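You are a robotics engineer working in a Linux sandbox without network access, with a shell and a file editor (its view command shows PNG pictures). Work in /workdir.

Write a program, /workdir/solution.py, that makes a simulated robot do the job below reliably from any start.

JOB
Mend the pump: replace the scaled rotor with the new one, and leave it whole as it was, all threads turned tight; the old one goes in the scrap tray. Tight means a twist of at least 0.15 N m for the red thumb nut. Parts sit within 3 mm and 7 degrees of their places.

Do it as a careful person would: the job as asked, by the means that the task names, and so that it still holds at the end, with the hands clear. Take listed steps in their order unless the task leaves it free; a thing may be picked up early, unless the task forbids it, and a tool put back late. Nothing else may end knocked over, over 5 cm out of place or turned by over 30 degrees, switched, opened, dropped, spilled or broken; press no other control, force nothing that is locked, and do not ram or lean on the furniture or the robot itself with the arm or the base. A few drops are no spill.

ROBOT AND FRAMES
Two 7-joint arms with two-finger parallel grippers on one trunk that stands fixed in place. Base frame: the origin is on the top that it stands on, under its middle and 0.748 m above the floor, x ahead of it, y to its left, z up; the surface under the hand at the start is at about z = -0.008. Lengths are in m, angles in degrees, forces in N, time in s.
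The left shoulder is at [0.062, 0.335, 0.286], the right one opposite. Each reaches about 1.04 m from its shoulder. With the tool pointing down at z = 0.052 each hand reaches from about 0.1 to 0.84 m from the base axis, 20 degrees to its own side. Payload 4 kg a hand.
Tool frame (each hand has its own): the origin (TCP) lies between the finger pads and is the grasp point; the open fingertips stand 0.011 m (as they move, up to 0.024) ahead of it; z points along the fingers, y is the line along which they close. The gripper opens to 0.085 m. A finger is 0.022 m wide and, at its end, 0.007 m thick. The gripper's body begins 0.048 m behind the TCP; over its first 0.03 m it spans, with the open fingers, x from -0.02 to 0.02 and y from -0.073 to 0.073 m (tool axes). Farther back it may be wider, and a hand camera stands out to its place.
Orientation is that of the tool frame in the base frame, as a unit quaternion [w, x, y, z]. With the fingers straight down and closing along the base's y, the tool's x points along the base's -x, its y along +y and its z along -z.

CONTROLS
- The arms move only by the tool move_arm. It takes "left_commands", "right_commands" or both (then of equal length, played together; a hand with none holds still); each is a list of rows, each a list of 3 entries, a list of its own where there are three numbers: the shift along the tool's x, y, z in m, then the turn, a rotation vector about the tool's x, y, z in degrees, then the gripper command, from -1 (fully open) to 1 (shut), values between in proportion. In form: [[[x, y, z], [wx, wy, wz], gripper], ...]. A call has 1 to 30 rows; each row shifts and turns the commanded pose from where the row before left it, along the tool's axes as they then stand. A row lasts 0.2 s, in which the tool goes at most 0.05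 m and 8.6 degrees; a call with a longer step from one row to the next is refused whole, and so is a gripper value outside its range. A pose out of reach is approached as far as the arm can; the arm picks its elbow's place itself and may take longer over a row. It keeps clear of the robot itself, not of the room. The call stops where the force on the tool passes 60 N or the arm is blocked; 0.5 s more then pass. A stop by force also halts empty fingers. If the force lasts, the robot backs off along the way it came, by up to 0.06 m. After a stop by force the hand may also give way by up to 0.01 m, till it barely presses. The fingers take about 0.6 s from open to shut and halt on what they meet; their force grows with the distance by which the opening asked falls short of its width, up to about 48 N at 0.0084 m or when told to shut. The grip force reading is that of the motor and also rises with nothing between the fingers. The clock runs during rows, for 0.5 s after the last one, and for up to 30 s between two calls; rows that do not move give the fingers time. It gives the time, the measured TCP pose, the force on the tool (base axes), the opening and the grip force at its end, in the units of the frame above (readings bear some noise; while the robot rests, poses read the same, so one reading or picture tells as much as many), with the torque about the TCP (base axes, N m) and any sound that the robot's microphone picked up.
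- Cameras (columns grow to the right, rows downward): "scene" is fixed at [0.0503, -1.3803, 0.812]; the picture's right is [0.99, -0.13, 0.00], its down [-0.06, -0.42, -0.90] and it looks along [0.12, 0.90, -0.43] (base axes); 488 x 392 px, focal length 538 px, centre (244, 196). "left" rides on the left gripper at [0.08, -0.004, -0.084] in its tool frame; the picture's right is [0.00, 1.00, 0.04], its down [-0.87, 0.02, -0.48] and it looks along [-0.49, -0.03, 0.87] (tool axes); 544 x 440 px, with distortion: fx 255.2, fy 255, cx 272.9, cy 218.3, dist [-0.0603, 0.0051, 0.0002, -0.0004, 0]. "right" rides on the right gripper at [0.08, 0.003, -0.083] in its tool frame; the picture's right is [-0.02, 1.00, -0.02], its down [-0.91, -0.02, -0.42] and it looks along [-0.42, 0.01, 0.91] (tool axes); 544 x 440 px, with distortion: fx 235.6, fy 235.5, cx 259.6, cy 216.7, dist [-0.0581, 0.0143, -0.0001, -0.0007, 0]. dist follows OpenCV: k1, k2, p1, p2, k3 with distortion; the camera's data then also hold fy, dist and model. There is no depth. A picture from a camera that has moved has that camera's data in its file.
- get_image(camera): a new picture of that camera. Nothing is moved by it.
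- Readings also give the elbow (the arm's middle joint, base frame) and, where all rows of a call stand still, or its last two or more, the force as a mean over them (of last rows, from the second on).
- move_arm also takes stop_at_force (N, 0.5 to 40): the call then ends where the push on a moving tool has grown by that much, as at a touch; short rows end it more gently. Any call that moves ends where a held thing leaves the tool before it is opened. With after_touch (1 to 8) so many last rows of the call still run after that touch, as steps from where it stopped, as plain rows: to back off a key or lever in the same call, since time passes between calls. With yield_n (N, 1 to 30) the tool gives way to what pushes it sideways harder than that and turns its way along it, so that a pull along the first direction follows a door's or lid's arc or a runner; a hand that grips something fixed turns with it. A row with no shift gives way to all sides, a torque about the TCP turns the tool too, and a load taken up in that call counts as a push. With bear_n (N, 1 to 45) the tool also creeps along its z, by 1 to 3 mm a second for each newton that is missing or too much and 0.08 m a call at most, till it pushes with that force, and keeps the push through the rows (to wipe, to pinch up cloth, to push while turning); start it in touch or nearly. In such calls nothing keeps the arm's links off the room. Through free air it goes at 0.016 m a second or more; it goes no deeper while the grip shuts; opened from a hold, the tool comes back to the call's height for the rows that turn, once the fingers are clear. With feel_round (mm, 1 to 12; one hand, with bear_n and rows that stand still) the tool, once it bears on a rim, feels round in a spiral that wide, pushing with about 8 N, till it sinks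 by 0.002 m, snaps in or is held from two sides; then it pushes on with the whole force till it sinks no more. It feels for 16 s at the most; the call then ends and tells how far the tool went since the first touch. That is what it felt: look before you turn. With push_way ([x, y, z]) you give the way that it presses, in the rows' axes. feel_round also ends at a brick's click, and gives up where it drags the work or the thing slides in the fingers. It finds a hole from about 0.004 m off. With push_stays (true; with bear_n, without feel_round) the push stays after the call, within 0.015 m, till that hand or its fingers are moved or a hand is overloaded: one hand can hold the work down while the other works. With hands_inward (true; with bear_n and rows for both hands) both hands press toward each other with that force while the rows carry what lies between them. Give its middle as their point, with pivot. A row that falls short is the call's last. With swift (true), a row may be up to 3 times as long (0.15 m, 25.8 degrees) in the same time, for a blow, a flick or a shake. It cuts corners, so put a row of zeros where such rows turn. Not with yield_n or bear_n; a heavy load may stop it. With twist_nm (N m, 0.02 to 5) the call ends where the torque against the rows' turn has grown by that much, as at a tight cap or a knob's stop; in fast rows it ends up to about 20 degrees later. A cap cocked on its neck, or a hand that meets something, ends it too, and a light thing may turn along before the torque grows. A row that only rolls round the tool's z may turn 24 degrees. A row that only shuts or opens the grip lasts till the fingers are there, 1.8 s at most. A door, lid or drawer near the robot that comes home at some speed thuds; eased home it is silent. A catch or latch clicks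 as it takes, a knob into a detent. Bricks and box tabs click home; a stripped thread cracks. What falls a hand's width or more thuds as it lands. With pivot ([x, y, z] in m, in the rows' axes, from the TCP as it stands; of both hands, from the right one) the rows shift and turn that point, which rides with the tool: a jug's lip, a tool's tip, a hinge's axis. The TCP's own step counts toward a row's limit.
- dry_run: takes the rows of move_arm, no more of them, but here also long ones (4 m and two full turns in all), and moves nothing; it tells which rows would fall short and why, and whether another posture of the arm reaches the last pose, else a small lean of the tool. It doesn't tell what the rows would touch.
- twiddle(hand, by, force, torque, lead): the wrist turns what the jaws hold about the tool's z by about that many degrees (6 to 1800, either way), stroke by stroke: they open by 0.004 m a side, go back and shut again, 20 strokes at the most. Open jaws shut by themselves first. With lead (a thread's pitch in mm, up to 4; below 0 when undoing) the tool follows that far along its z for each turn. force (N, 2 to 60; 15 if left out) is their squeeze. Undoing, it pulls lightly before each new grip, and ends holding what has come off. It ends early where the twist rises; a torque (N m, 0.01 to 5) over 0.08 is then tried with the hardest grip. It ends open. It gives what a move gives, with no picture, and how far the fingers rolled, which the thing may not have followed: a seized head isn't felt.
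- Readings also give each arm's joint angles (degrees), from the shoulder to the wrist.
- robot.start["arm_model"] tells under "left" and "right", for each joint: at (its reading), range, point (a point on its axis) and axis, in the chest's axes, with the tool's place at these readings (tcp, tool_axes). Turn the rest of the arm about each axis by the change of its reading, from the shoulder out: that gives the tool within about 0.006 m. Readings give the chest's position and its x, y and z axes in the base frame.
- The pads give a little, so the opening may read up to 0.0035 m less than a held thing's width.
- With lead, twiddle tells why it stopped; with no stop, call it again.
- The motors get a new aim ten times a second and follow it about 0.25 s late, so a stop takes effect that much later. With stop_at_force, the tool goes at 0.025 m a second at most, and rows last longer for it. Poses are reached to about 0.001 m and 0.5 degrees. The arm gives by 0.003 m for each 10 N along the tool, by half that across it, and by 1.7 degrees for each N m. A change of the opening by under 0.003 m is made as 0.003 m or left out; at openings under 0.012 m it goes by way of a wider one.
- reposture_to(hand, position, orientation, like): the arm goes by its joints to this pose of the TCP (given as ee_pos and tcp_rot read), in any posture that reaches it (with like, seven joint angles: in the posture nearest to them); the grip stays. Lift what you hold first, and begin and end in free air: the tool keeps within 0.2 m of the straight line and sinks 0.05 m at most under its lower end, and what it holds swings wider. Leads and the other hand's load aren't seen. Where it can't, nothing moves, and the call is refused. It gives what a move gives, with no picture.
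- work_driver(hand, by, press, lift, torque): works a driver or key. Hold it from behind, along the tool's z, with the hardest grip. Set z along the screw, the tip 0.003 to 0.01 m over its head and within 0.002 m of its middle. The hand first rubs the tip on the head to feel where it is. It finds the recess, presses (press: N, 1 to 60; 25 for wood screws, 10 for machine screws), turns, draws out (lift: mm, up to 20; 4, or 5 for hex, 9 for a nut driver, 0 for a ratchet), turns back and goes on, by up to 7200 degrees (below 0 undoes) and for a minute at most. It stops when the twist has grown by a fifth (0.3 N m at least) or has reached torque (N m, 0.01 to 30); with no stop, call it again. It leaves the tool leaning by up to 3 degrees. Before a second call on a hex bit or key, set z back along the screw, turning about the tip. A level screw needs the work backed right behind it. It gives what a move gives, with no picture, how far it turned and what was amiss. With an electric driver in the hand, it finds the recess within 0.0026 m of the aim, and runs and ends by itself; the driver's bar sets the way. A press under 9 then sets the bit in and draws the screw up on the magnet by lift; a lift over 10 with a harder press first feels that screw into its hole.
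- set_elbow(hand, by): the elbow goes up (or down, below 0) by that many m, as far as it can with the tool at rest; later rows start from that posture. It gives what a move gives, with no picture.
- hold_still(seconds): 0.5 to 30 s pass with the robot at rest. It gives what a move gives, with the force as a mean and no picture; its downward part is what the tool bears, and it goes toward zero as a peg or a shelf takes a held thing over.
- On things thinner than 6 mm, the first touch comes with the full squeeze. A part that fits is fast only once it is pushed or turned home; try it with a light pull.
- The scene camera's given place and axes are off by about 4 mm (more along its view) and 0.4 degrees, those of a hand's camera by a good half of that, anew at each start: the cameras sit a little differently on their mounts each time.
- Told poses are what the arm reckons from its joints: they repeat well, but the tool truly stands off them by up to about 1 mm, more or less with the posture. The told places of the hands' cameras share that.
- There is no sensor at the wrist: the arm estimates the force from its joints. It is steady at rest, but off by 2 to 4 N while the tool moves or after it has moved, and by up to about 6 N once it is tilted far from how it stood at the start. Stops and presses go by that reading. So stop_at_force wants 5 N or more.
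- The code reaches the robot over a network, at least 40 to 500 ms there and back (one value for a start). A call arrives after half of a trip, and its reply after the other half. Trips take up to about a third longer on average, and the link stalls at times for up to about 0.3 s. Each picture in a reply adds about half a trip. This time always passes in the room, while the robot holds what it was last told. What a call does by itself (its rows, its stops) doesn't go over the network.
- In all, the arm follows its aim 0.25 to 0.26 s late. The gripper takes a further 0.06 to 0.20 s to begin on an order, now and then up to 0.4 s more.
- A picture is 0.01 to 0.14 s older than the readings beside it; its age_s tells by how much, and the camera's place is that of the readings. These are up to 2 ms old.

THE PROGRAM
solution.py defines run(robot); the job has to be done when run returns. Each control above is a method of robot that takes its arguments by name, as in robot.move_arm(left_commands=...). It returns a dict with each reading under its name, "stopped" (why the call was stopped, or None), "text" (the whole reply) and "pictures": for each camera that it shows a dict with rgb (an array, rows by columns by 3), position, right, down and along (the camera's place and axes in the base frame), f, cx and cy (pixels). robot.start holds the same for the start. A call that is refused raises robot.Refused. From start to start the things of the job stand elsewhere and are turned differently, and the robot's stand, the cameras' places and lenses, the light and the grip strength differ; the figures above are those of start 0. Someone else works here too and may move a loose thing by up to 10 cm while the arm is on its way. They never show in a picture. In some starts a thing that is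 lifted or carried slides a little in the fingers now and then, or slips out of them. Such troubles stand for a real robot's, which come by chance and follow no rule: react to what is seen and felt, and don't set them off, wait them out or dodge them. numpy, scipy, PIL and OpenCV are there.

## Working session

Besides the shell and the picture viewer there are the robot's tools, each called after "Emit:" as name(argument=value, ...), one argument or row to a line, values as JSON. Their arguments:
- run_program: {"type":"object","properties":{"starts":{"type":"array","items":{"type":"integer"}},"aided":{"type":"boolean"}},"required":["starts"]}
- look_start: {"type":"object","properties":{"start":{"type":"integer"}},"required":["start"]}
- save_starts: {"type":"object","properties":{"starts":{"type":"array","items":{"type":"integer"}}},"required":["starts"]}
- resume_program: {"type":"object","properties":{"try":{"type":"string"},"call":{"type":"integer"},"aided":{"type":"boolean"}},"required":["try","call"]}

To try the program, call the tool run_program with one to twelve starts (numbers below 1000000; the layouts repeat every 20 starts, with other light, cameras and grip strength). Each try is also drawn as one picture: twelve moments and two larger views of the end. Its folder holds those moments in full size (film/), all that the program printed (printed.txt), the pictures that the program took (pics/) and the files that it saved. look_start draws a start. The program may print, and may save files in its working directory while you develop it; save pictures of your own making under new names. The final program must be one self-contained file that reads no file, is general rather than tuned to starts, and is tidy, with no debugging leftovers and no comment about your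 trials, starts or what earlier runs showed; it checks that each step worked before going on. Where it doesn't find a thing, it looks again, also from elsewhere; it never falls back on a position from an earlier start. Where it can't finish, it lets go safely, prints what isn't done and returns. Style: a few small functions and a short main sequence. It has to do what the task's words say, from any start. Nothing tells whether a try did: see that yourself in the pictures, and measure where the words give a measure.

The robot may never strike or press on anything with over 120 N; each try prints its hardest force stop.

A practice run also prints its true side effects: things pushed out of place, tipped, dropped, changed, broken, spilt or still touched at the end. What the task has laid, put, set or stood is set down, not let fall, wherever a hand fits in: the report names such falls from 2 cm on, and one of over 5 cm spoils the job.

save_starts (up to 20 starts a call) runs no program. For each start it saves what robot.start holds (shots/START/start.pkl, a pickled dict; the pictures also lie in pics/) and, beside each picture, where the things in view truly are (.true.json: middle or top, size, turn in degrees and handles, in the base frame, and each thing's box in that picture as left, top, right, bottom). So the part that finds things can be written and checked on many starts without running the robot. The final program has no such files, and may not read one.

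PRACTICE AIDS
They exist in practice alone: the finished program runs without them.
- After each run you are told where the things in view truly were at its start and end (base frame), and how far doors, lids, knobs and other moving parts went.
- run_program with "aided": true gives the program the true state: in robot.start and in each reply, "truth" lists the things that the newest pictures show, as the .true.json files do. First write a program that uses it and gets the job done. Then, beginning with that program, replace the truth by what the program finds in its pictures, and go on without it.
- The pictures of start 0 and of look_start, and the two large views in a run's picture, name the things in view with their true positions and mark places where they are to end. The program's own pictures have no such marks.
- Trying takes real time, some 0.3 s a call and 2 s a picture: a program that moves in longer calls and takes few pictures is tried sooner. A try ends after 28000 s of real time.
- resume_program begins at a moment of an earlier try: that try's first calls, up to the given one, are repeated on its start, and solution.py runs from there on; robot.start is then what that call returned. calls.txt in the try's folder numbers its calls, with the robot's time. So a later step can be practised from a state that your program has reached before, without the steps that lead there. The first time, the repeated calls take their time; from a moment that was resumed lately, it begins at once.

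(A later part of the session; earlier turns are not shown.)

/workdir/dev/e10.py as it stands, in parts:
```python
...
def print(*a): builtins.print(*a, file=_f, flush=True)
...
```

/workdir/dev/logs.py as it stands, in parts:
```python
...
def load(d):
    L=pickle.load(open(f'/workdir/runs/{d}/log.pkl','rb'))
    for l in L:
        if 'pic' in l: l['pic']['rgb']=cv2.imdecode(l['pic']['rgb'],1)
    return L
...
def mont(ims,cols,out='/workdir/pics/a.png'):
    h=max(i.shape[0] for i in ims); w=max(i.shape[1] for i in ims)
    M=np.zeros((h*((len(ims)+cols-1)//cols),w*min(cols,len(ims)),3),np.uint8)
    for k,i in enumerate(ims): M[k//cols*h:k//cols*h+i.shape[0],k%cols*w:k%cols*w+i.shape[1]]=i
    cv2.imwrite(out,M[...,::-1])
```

```bash
cd /workdir; grep -E "MOVED|LOST|!!|TILTED|Error" runs/012*/out.txt | grep -vE "heard: (pop|snap)'\]" | cut -c6-220; for f in runs/012*/out.txt; do echo $f $(grep -B1 snap $f | head -1 | cut -c1-60); done
```

```text
012_start12/out.txt:   !! 14.5 [0.3806 0.0497 0.3339] 0.0852 ['right hand out of reach, approached as far as the arm can: row 11 (row 11: joint 6, 7 at its end (1 is at the shoulder); short by 0.005 m and 3.0 degree
012_start12/out.txt:   !! 15.4 [0.3788 0.0492 0.3319] 0.0852 ['right hand out of reach, approached as far as the arm can: row 1 (row 1: joint 6, 7 at its end (1 is at the shoulder); short by 0.014 m and 7.0 degrees)
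012_start12/out.txt:   !! 167.8 [0.5951 0.0396 0.3223] 0.0221 ['right hand out of reach, approached as far as the arm can: row 6 (row 6: joint 4, 6 at its end (1 is at the shoulder); short by 0.019 m and 0.0 degrees
012_start13/out.txt:   MOVED near new rotor new rotor [0.374, 0.192, 0.023] -> [0.449, 0.23, 0.023] -175.0 180.0 2
012_start15/out.txt:   MOVED after new rotor new rotor [0.369, -0.091, 0.018] -> [0.363, -0.101, 0.007] 172.0 178.0 75
012_start16/out.txt:   !! 14.2 [0.3767 0.0657 0.3351] 0.0853 ['right hand out of reach, approached as far as the arm can: row 11 (row 11: joint 6, 7 at its end (1 is at the shoulder); short by 0.008 m and 6.0 degree
012_start16/out.txt:   !! 15.4 [0.375  0.0661 0.3326] 0.0853 ['right hand out of reach, approached as far as the arm can: row 1 (row 1: joint 6, 7 at its end (1 is at the shoulder); short by 0.014 m and 7.0 degrees)
012_start16/out.txt:Error KeyError('filter ring')
012_start17/out.txt:   !! 15.5 [0.3783 0.073  0.334 ] 0.0853 ['right hand out of reach, approached as far as the arm can: row 11 (row 11: joint 6, 7 at its end (1 is at the shoulder); short by 0.007 m and 5.0 degree
012_start17/out.txt:   !! 16.5 [0.3771 0.0736 0.3318] 0.0853 ['right hand out of reach, approached as far as the arm can: row 1 (row 1: joint 6, 7 at its end (1 is at the shoulder); short by 0.014 m and 7.0 degrees)
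012_start17/out.txt:   MOVED carry pump leaflet [0.545, 0.289, 0.127] -> [0.542, 0.293, 0.127] 24.0 23.0 0
012_start17/out.txt:   MOVED set pump leaflet [0.542, 0.293, 0.127] -> [0.533, 0.305, 0.127] 23.0 19.0 0
012_start17/out.txt:   MOVED after pump strainer pump leaflet [0.533, 0.305, 0.127] -> [0.53, 0.311, 0.127] 19.0 17.0 0
012_start18/out.txt:   !! 17.0 [0.3134 0.0385 0.3308] 0.0852 ['right hand out of reach, approached as far as the arm can: row 13 (row 13: joint 6, 7 at its end (1 is at the shoulder); short by 0.003 m and 4.0 degree
012_start18/out.txt:   !! 18.5 [0.3118 0.038  0.3279] 0.0852 ['right hand out of reach, approached as far as the arm can: row 1 (row 1: joint 6, 7 at its end (1 is at the shoulder); short by 0.014 m and 7.0 degrees)
012_start18/out.txt:Error KeyError('filter ring')
012_start19/out.txt:Error TypeError("'NoneType' object is not subscriptable")
012_start21/out.txt:   !! 18.0 [0.38   0.072  0.3334] 0.0851 ['right hand out of reach, approached as far as the arm can: row 11 (row 11: joint 6, 7 at its end (1 is at the shoulder); short by 0.01 m and 8.0 degrees
012_start21/out.txt:   !! 19.6 [0.3788 0.072  0.3305] 0.0851 ['right hand out of reach, approached as far as the arm can: row 1 (row 1: joint 6, 7 at its end (1 is at the shoulder); short by 0.014 m and 7.0 degrees)
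012_start51/out.txt:   MOVED x pump strainer [0.204, 0.034, 0.129] -> [0.321, -0.08, 0.014] -89.0 -89.0 0
runs/012_start10/out.txt push 0.083 [-5.2 -6.7 18.5]
runs/012_start12/out.txt
runs/012_start13/out.txt
runs/012_start14/out.txt push 0.0807 [-1.5 -5.3 30.8]
runs/012_start15/out.txt push 0.0781 [-6. -8.9 32.7]
runs/012_start16/out.txt
runs/012_start17/out.txt
runs/012_start18/out.txt
runs/012_start19/out.txt
runs/012_start21/out.txt
runs/012_start29/out.txt push 0.0898 [-3. -7.1 22. ]
runs/012_start51/out.txt push 0.0792 [-0.5 -3.3 22.6]
```

```bash
cd /workdir && ls && cat dev/base0.py && cat dev/e10.py && cat dev/logs.py && cat dev/mont.py
```

```text
dev
lay.py
pics
runs
shots
solution.py
start0
import numpy as np, cv2, pickle, time
np.set_printoptions(suppress=True)
from scipy.spatial.transform import Rotation as Rot

def quat_R(q):
    return Rot.from_quat([q[1], q[2], q[3], q[0]]).as_matrix()
def Rz(d): return Rot.from_euler('z', d, degrees=True).as_matrix()
def Ry(d): return Rot.from_euler('y', d, degrees=True).as_matrix()
def Rx(d): return Rot.from_euler('x', d, degrees=True).as_matrix()
DOWN = np.diag([-1., 1., -1.])
def down(yaw, pitch=0): return Rz(yaw) @ DOWN @ Ry(pitch)
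def gcmd(gap): return float(np.clip(1 - 2 * gap / 0.085, -1, 1))

class Hand:
    def __init__(s, robot, side):
        s.robot, s.side = robot, side
        s.take(robot.start)
        s.grip = gcmd(s.gap) if s.gf < 5 else 1.
        s.sync()
    def sync(s):
        s.cp, s.cR = s.p.copy(), s.R.copy()
    def take(s, r):
        s.r = r
        s.p = np.array(r[s.side + '_ee_pos']); s.R = quat_R(r[s.side + '_tcp_rot'])
        s.f = np.array(r[s.side + '_force']); s.t = np.array(r[s.side + '_torque'])
        s.gap = r[s.side + '_finger_gap']; s.gf = r[s.side + '_gripper_force']
        s.q = np.array(r[s.side + '_joint angles'])
        return r
    def say(s, tag=''):
        e = Rot.from_matrix(s.R @ DOWN.T).as_euler('ZYX', degrees=True)
        print(tag, 't', s.r['clock'], 'p', s.p, 'e', ((s.p - s.cp) * 1000).round(1), 'ypr', e.round(1), 'f', s.f, 'tq', s.t, 'gap', s.gap, 'gf', s.gf, 'q', s.q.round().astype(int), *s.extra())
    def rows(s, rows, **k):
        r = s.take(s.robot.move_arm(**{s.side + '_commands': rows}, **k))
        for d, w, g in rows:
            s.cp = s.cp + s.cR @ d; s.cR = s.cR @ Rot.from_rotvec(w, degrees=True).as_matrix()
        if r['stopped'] or 'bear_n' in k: s.sync()
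        return r
    def extra(s):
        return [l for l in s.r['text'].split('\n') if not l.startswith(('left_', 'right_', 'chest', 'clock', 'right joints', 'left joints'))]
    def goto(s, p=None, R=None, gap=None, step=0.045, astep=8., settle=0, **k):
        p = s.cp if p is None else np.array(p, float); R = s.cR if R is None else R
        if gap is not None: s.grip = gcmd(gap)
        rv = Rot.from_matrix(s.cR.T @ R).as_rotvec(degrees=True)
        n = max(1, int(np.ceil(max(np.linalg.norm(p - s.cp) / step, np.linalg.norm(rv) / astep))))
        rows = []
        for i in range(n):
            Ri = s.cR @ Rot.from_rotvec(rv * i / n, degrees=True).as_matrix()
            rows.append([(Ri.T @ (p - s.cp) / n).tolist(), (rv / n).tolist(), s.grip])
        rows += [[[0, 0, 0], [0, 0, 0], s.grip]] * settle
        for i in range(0, len(rows), 30):
            r = s.rows(rows[i:i + 30], **k)
            if r['stopped']: break
        return r
    def jaws(s, gap, n=1):
        s.grip = gcmd(gap)
        return s.rows([[[0, 0, 0], [0, 0, 0], s.grip]] * n)
    def look(s):
        return s.robot.get_image(camera=s.side)['pictures'][s.side]
    def mount(s, pic):
        C = np.array([pic['right'], pic['down'], pic['along']]).T
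        s.cam_p = s.R.T @ (np.array(pic['position']) - s.p); s.cam_R = s.R.T @ C
    def aim(s, target, dist, R):
        along = R @ s.cam_R[:, 2]
        return np.array(target) - along * dist - R @ s.cam_p

def tr(robot, h, keys=()):
    r = robot.get_image(camera=h.side)
    for t in r['truth']:
        if 'centre' in t and any(k in t['name'] for k in keys): print('   ', *t.values())
    return r
Z = np.array([0, 0, 1.])
def roll(h, deg, step=23., **k):
    n = int(np.ceil(abs(deg) / step))
    return h.rows([[[0, 0, 0], [0, 0, deg / n], h.grip]] * n, **k)
def fine(h, p, R, tol=0.0003, n=4):
    p = np.array(p)
    for i in range(n):
        e = p - h.p
        print('      fine', (e * 1000).round(1))
        if np.linalg.norm(e[:2]) < tol: break
        h.goto(h.cp + e * 0.8, h.cR)
def S(h, tag):
    e = Rot.from_matrix(h.R @ h.cR.T).as_rotvec(degrees=True)
    print(tag, h.r['clock'], h.p, ((h.p - h.cp) * 1000).round(1), e.round(1), 'f', h.f, 'tz', h.t[2], 'gap', h.gap, *[x[:110] for x in h.extra()])
def rp(h, p, yaw):
    az = np.degrees(np.arctan2(p[1] + 0.33, p[0] - 0.06))
    R = down(yaw); q = Rot.from_matrix(R).as_quat()
    h.take(h.robot.reposture_to(hand='right', position=list(map(float, p)), orientation=[q[3], *q[:3]], like=[az, 40, 0, 90, 0, 50, (yaw - az + 360) % 360 - 180]))
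    h.cp, h.cR = np.array(p, float), R
_f = open('out.txt', 'w')
import builtins
def print(*a): builtins.print(*a, file=_f, flush=True)
T = {}
def look(robot, h, tag):
    r = robot.get_image(camera=h.side)
    new = {t['name']: t for t in r.get('truth', []) if 'centre' in t}
    for k, t in new.items():
        if k in T and 'nut' not in k and k != HELD[0] and np.linalg.norm(np.subtract(t['centre'], T[k]['centre'])) > 0.003:
            print('   MOVED', tag, k, T[k]['centre'], '->', t['centre'], T[k]['yaw'], t['yaw'], t['tilt'])
    T.update(new)
    if HELD[0] in new:
        t = new[HELD[0]]; print('   held', tag, h.r['clock'], HELD[0], ((h.R.T @ (np.array(t['centre']) - h.p)) * 1000).round(), t['yaw'], t['tilt'], h.gap, h.gf)
    LOG.append(dict(tag=tag, pic=r['pictures'][h.side], truth=r.get('truth'), p=h.p, R=h.R, gap=h.gap, side=h.side))
W = {}; HELD = [None]; LOG = []
def go(h, *a, **k):
    h.goto(*a, **k)
    x = [l for l in h.extra() if 'mean' not in l and 'head pan' not in l and 'as much as was asked' not in l]
    if x: print('   !!', h.r['clock'], h.p, h.gap, x)
def run(robot):
    try: job(robot)
    except Exception as e: print('Error', repr(e))
    finally:
        for l in LOG: l['pic'] = dict(l['pic'], rgb=cv2.imencode('.png', l['pic']['rgb'])[1])
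        pickle.dump(LOG, open('log.pkl', 'wb'))
def job(robot):
    T.update({t['name']: t for t in robot.start.get('truth', []) if 'centre' in t})
    h = Hand(robot, 'right'); l = Hand(robot, 'left')
    for a in (h, l): LOG.append(dict(tag='start', pic=robot.start['pictures'][a.side], truth=robot.start.get('truth'), p=a.p, R=a.R, gap=a.gap, side=a.side))
    go(l, l.cp + 0.1 * Z); go(l, [0.44, 0.31, 0.62], l.cR @ Ry(-30)); print('park', l.q)
    go(h, h.cp * [1, 1, 0] + 0.36 * Z)
    for p, yaw in (([0.5, -0.02, 0.36], -30), ([0.25, -0.08, 0.36], -20), ([0.28, 0.10, 0.34], 10)):
        go(h, p, down(yaw), settle=2); look(robot, h, 'survey')
    if 'pump strainer' not in T: return
    st = T['pump strainer']; s = st['size'][0] / 0.115; z0 = T['new rotor']['foot_top_z'][0]
    c = np.array([*st['centre'][:2], z0]); az = np.degrees(np.arctan2(c[1] + .33, c[0] - .06))
    yaw = (st['yaw'] - az + 90) % 180 - 90 + az - 180; R = down(yaw)
    go(h, c + 0.33 * Z, down(yaw), settle=2); look(robot, h, 'survey')
    for dy in (75, 0, -75):
        Rv = down(yaw + dy); go(h, c + 0.16 * Z - Rv[:, 0] * 0.02, Rv, settle=2); look(robot, h, 'cal')
    obst = [(np.array(t['centre'][:2]), max(t['size'][:2]) / 2 + (0.03 if 'strainer' in k else 0)) for k, t in T.items() if 'leaflet' not in k] + [(np.array([0.06, 0.33]), .12), (np.array([0., 0.]), .12)]
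    lf = T['pump leaflet']; u = Rz(lf['yaw'])[:2, 0]
    obst += [(np.array(lf['centre'][:2]) + u * k, 0.11) for k in np.linspace(-.16, .16, 7)]
    def spot(r):
        best = None
        for x in np.arange(.1, .7, .01):
            for y in np.arange(-.15, .35, .01):
                p = np.array([x, y]); d = np.linalg.norm(p - [.06, -.33])
                if .32 < d < .66 and all(np.linalg.norm(p - o) > r + ro for o, ro in obst):
                    k = np.linalg.norm(p - c[:2])
                    if best is None or k < best[0]: best = (k, p)
        obst.append((best[1], r - 0.02)); return np.array([*best[1], z0])
    def carry(name, grip_z, width, dst, dz, push=6):
        if name not in T: go(h, c + 0.14 * Z, R); look(robot, h, 'x')
        width = W.get(name, width)
        src = np.array([*T[name]['centre'][:2], T[name]['foot_top_z'][0]])
        go(h, src * [1, 1, 0] + (z0 + 0.14) * Z, R, gap=min(0.085, width + 0.022), settle=2); look(robot, h, 'over ' + name)
        src = np.array([*T[name]['centre'][:2], T[name]['foot_top_z'][0]])
        if T[name]['tilt'] > 10: print('TILTED', T[name]); return False
        go(h, src + (grip_z + 0.04) * Z, R, settle=2); look(robot, h, 'near ' + name)
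        go(h, src + grip_z * Z, R, stop_at_force=10); h.jaws(max(0, width - ((0.0014 if name in W else 0.002) if 'ring' in name else 0.012)))
        HELD[0] = name; look(robot, h, 'grip'); g = h.gap; W.setdefault(name, g)
        for p in (h.cp + 0.03 * Z, src * [1, 1, 0] + (z0 + 0.15) * Z, dst * [1, 1, 0] + (z0 + 0.15) * Z, dst + (dz + grip_z + 0.025) * Z):
            go(h, p, R, step=0.02, settle=2); look(robot, h, 'carry')
            if h.gap < g - 0.003:
                HELD[0] = None; print('LOST', name); go(h, h.cp * [1, 1, 0] + 0.2 * Z, gap=0.085, settle=5); look(robot, h, 'lost'); print(T[name]); return False
        go(h, dst + (dz + grip_z - 0.02) * Z, R, stop_at_force=push, step=0.003)
        for k in range(14 if push > 6 else 0):
            if 'snap' in h.r['text']: break
            go(h, h.cp - 0.0015 * Z, R, settle=2); print('   push', h.p[2], h.f)
            if h.f[2] > 48: break
        if push > 6: go(h, h.p + 0.0003 * Z, R)
        look(robot, h, 'set')
        h.jaws(min(0.085, width + 0.022)); HELD[0] = None; go(h, h.cp * [1, 1, 0] + (z0 + 0.14) * Z, R, settle=2); look(robot, h, 'after ' + name)
        return True
    a, b = spot(0.08), spot(0.05)
    for args in (('pump strainer', 0.041 * s - 0.002, 0.06 * s, a, 0), ('filter ring', 0.026, 0.043 * s, b, 0), ('filter ring', 0.026, 0.043 * s, c, 0.066 * s), ('pump strainer', 0.041 * s - 0.002, 0.06 * s, c, 0.051 * s, 15)):
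        if not carry(*args) and not carry(*args): break
    print('end', T['pump strainer'], st['foot_top_z'])
    p = np.array([*T['new rotor']['centre'][:2], z0])
    if np.linalg.norm(p[:2] - [.06, -.33]) < 0.69 and np.linalg.norm(p[:2] - [.06, .33]) > 0.15:
        carry('new rotor', 0.043 * s + 0.025, 0.0113 * s, b, 0) and carry('new rotor', 0.043 * s + 0.025, 0.0113 * s, a, 0)
    p = np.array([*T['scrap tray']['centre'][:2], z0]) - [.06, -.33, z0]; p = p / np.linalg.norm(p) * np.clip(np.linalg.norm(p), 0.25, 0.69) + [.06, -.33, z0]
    go(h, p + 0.15 * Z, R); look(robot, h, 'tray'); go(h, p + 0.08 * Z, R, stop_at_force=10); look(robot, h, 'tray')
import pickle,cv2,numpy as np,json
def load(d):
    L=pickle.load(open(f'/workdir/runs/{d}/log.pkl','rb'))
    for l in L:
        if 'pic' in l: l['pic']['rgb']=cv2.imdecode(l['pic']['rgb'],1)
    return L
def picfile(f):
    d=json.load(open(f.replace('.png','.json'))); d['rgb']=cv2.imread(f)[...,::-1].copy(); return d
def mont(ims,cols,out='/workdir/pics/a.png'):
    h=max(i.shape[0] for i in ims); w=max(i.shape[1] for i in ims)
    M=np.zeros((h*((len(ims)+cols-1)//cols),w*min(cols,len(ims)),3),np.uint8)
    for k,i in enumerate(ims): M[k//cols*h:k//cols*h+i.shape[0],k%cols*w:k%cols*w+i.shape[1]]=i
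    cv2.imwrite(out,M[...,::-1])
import sys,glob,argparse
from PIL import Image,ImageDraw
ap=argparse.ArgumentParser(); ap.add_argument('files',nargs='+'); ap.add_argument('-o',default='pics/m.png'); ap.add_argument('-c',type=int,default=2); ap.add_argument('-s',type=float,default=1); ap.add_argument('-r',type=int,default=0); ap.add_argument('--crop',type=int,nargs=4)
a=ap.parse_args()
ims=[]
for f in a.files:
    im=Image.open(f).convert('RGB')
    if a.crop: im=im.crop(a.crop)
    im=im.rotate(a.r,expand=True); im=im.resize((int(im.width*a.s),int(im.height*a.s)),Image.LANCZOS)
    ImageDraw.Draw(im).text((3,3),'/'.join(f.split('/')[-3:]),fill=(255,255,0)); ims.append(im)
w=max(i.width for i in ims); h=max(i.height for i in ims)
M=Image.new('RGB',(w*min(a.c,len(ims)),h*((len(ims)+a.c-1)//a.c)))
for i,im in enumerate(ims): M.paste(im,(i%a.c*w,i//a.c*h))
M.save(a.o)
```

View /workdir/start0/pics/000_right.png

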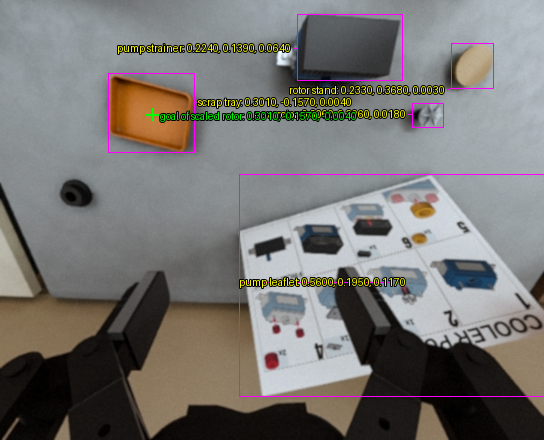

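```bash
cd /workdir && python -c "
import sys; sys.path.insert(0,'dev')
from logs import *
L=load('012_start13')
print([(i,l['tag']) for i,l in enumerate(L)])
mont([L[i]['pic']['rgb'] for i in (0,1,2,3,4,5,6,7,8)],3)
"; cat runs/012_start13/out.txt | cut -c1-200 | head -90; ls runs
```

```text
[(0, 'start'), (1, 'start'), (2, 'survey'), (3, 'survey'), (4, 'survey'), (5, 'survey'), (6, 'cal'), (7, 'cal'), (8, 'cal'), (9, 'over pump strainer'), (10, 'near pump strainer'), (11, 'grip'), (12, 'carry'), (13, 'carry'), (14, 'carry'), (15, 'carry'), (16, 'set'), (17, 'after pump strainer'), (18, 'over filter ring'), (19, 'near filter ring'), (20, 'grip'), (21, 'carry'), (22, 'carry'), (23, 'carry'), (24, 'carry'), (25, 'set'), (26, 'after filter ring'), (27, 'over filter ring'), (28, 'near filter ring'), (29, 'grip'), (30, 'carry'), (31, 'carry'), (32, 'carry'), (33, 'carry'), (34, 'set'), (35, 'after filter ring'), (36, 'over pump strainer'), (37, 'near pump strainer'), (38, 'grip'), (39, 'carry'), (40, 'carry'), (41, 'carry'), (42, 'carry'), (43, 'set'), (44, 'after pump strainer'), (45, 'over new rotor'), (46, 'near new rotor'), (47, 'grip'), (48, 'carry'), (49, 'carry'), (50, 'carry'), (51, 'carry'), (52, 'set'), (53, 'after new rotor'), (54, 'over new rotor'), (55, 'near new rotor'), (56, 'grip'), (57, 'carry'), (58, 'carry'), (59, 'carry'), (60, 'carry'), (61, 'set'), (62, 'after new rotor'), (63, 'tray'), (64, 'tray')]
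park [  95.4   16.1  130.9   60.2  -28.9  101.8 -159.4]
   held grip 32.8 pump strainer [ 0.  0. 18.] -89.0 0 0.0569 40.9
   !! 34.2 [0.2973 0.1251 0.1147] 0.0569 ['heard: pop']
   held carry 34.2 pump strainer [-0. -0. 18.] -89.0 0 0.0569 40.6
   held carry 35.6 pump strainer [-0. -1. 18.] -89.0 0 0.0569 40.8
   held carry 38.4 pump strainer [-0. -0. 18.] -89.0 0 0.0569 40.5
   held carry 40.5 pump strainer [ 0. -0. 18.] -89.0 0 0.0569 40.9
   held set 43.4 pump strainer [-0. -0. 18.] -89.0 0 0.0569 40.8
   held grip 52.6 filter ring [ 0. -0. 17.] -89.0 0 0.041 7.4
   held carry 54.0 filter ring [-0. -0. 17.] -89.0 0 0.041 7.6
   held carry 55.5 filter ring [ 0. -0. 17.] -89.0 0 0.041 7.9
   held carry 57.9 filter ring [-0. -0. 17.] -89.0 0 0.041 8.1
   held carry 59.9 filter ring [ 1. -0. 17.] -89.0 0 0.041 7.9
   held set 62.8 filter ring [-0.  0. 17.] -89.0 0 0.041 7.6
   held grip 71.4 filter ring [-0.  0. 19.] -89.0 0 0.04 1.0
   held carry 72.8 filter ring [ 0. -1. 18.] -89.0 0 0.04 0.7
   held carry 74.8 filter ring [ 0. -0. 18.] -89.0 0 0.04 0.6
   held carry 77.2 filter ring [ 0. -0. 18.] -89.0 0 0.04 1.5
   held carry 78.7 filter ring [ 0. -0. 18.] -89.0 0 0.04 0.9
   held set 81.6 filter ring [ 0. -0. 17.] -89.0 0 0.041 4.5
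   held grip 90.8 pump strainer [ 0. -0. 18.] -89.0 0 0.0569 40.7
   held carry 92.2 pump strainer [-0. -0. 18.] -89.0 0 0.0569 40.8
   held carry 94.2 pump strainer [-1.  0. 18.] -89.0 0 0.0569 40.9
   held carry 97.0 pump strainer [ 0.  0. 18.] -89.0 0 0.0569 40.7
   held carry 98.4 pump strainer [-0. -0. 18.] -89.0 0 0.0569 41.0
   push 0.0903 [-2.4  1.   1.3]
   push 0.089 [-1.8  1.1  1.4]
   push 0.0874 [-1.7  0.   2. ]
   push 0.0864 [-2.5 -1.3  3.9]
   push 0.086 [-2.1 -2.   6.3]
   push 0.0859 [-2.6 -3.   8.4]
   push 0.0856 [-3.2 -4.5 12.3]
   push 0.0856 [-3.3 -5.1 14. ]
   push 0.0855 [-4.1 -6.4 17.8]
   push 0.0855 [-4.3 -7.1 19.6]
   push 0.0854 [-4.8 -8.1 23.4]
   push 0.0854 [-5.  -8.7 25.2]
   push 0.0853 [-5.6 -9.7 28.7]
   push 0.0853 [-5.6 -9.9 30.4]
   held set 118.0 pump strainer [-0. -0. 18.] -89.0 0 0.0569 40.7
end {'name': 'pump strainer', 'centre': [0.297, 0.125, 0.068], 'size': [0.11, 0.057, 0.039], 'yaw': -89.0, 'tilt': 0, 'foot_top_z': [0.048, 0.087]} [0.047, 0.086]
   MOVED near new rotor new rotor [0.374, 0.192, 0.023] -> [0.449, 0.23, 0.023] -175.0 180.0 2
   held grip 126.6 new rotor [37. 75. 41.] 180.0 0 0.0 32.3
   held carry 128.0 new rotor [36. 75. 71.] 180.0 0 0.0 32.7
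   held carry 129.6 new rotor [ 37.  75. 125.] 180.0 0 0.0 32.4
   held carry 131.8 new rotor [-31. 148. 126.] 180.0 0 0.0 32.9
   held carry 133.5 new rotor [-32. 148.  67.] 180.0 0 0.0 32.5
   held set 137.1 new rotor [-32. 148.  22.] 180.0 0 0.0 32.6
   held grip 145.9 new rotor [ 0.  0. 42.] 180.0 1 0.0108 40.9
   held carry 147.3 new rotor [-0.  0. 41.] 180.0 1 0.0108 40.7
   held carry 148.9 new rotor [-0.  0. 42.] 180.0 1 0.0108 41.1
   held carry 152.6 new rotor [-0.  1. 42.] 180.0 1 0.0108 40.4
   held carry 154.2 new rotor [ 0.  0. 42.] 180.0 1 0.0108 40.7
   held set 157.1 new rotor [ 0. -0. 41.] 180.0 1 0.0108 40.8
002_start0
004_start0
005_start0
006_start0
007_start0
008_start0
009_start0
010_start0
011_start0
011_start1
011_start2
011_start3
011_start4
011_start5
011_start6
011_start7
011_start8
011_start9
012_start10
012_start12
012_start13
012_start14
012_start15
012_start16
012_start17
012_start18
012_start19
012_start21
012_start29
012_start51
```

View /workdir/pics/a.png

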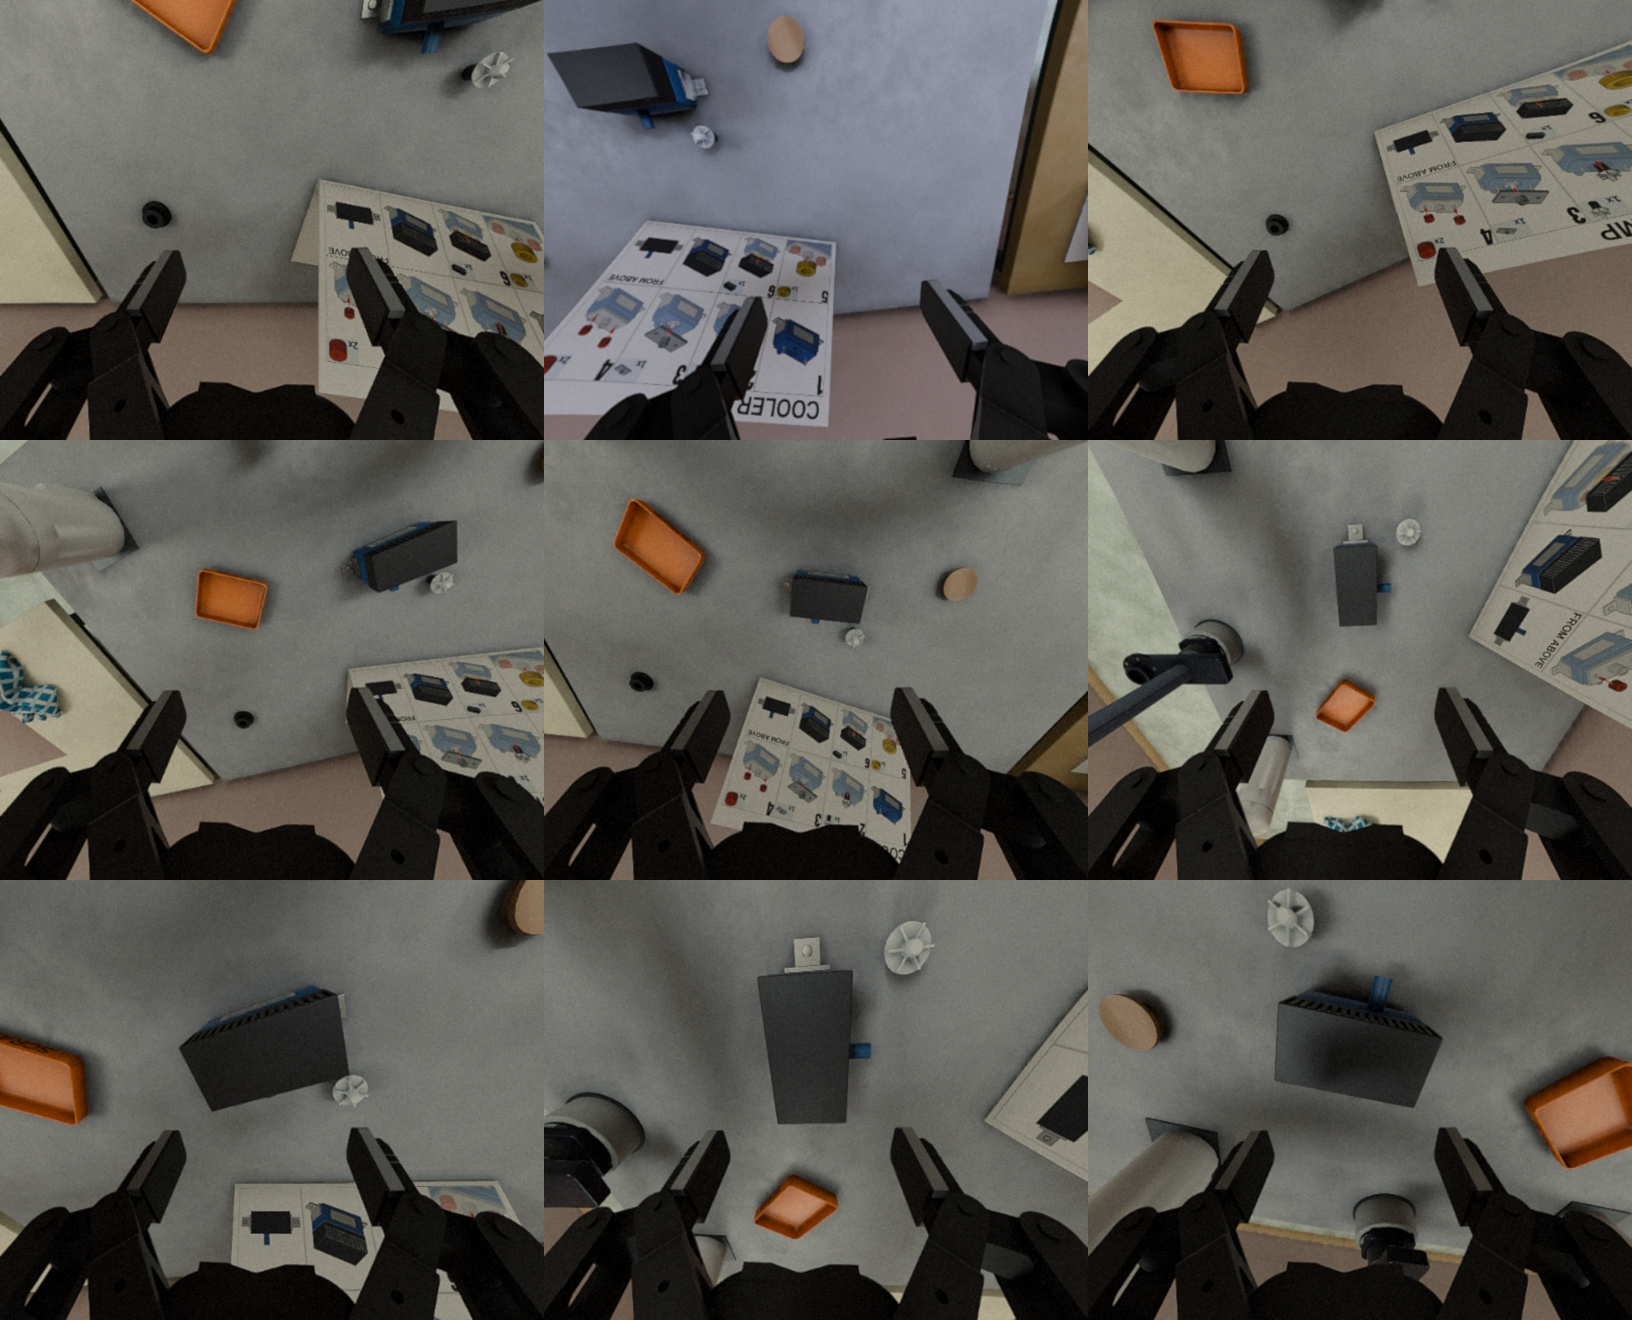

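```bash
cd /workdir && for r in 004 005 006 007 008 009 010; do echo $r $(ls runs/${r}_start0/pics/*.png | xargs -n1 basename | tr '\n' ' '); done; python dev/mont.py runs/005_start0/pics/*right.png runs/006_start0/pics/*right.png -c 4 -s 0.75 -o pics/a.png;  python dev/mont.py runs/007_start0/pics/*right.png -c 4 -s 0.75 -o pics/b.png
```

```text
004 000_left.png 000_right.png 000_scene.png 003_right.png 007_right.png 016_right.png 024_right.png 026_right.png 029_right.png 031_right.png 034_right.png 037_right.png
005 025_right.png 031_right.png 038_right.png 046_right.png 048_right.png 053_right.png 056_right.png 059_right.png 062_right.png 067_right.png 070_right.png 073_right.png
006 050_right.png 164_right.png 171_right.png 178_right.png 274_right.png 281_right.png 288_right.png 290_right.png
007 292_right.png 295_right.png 297_right.png 302_right.png 309_right.png 312_right.png 314_right.png 316_right.png 322_right.png 332_right.png 338_right.png 341_right.png 343_right.png 345_right.png
008 000_left.png 000_right.png 000_scene.png
009 350_right.png 355_right.png 357_right.png 360_right.png 368_right.png 411_right.png 418_right.png
010 424_right.png 426_right.png 493_right.png 511_right.png 529_right.png 537_right.png 539_right.png 541_right.png 545_right.png 547_right.png 551_right.png 553_right.png 560_right.png 562_right.png 565_right.png 567_right.png 571_right.png 575_right.png 583_right.png
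```

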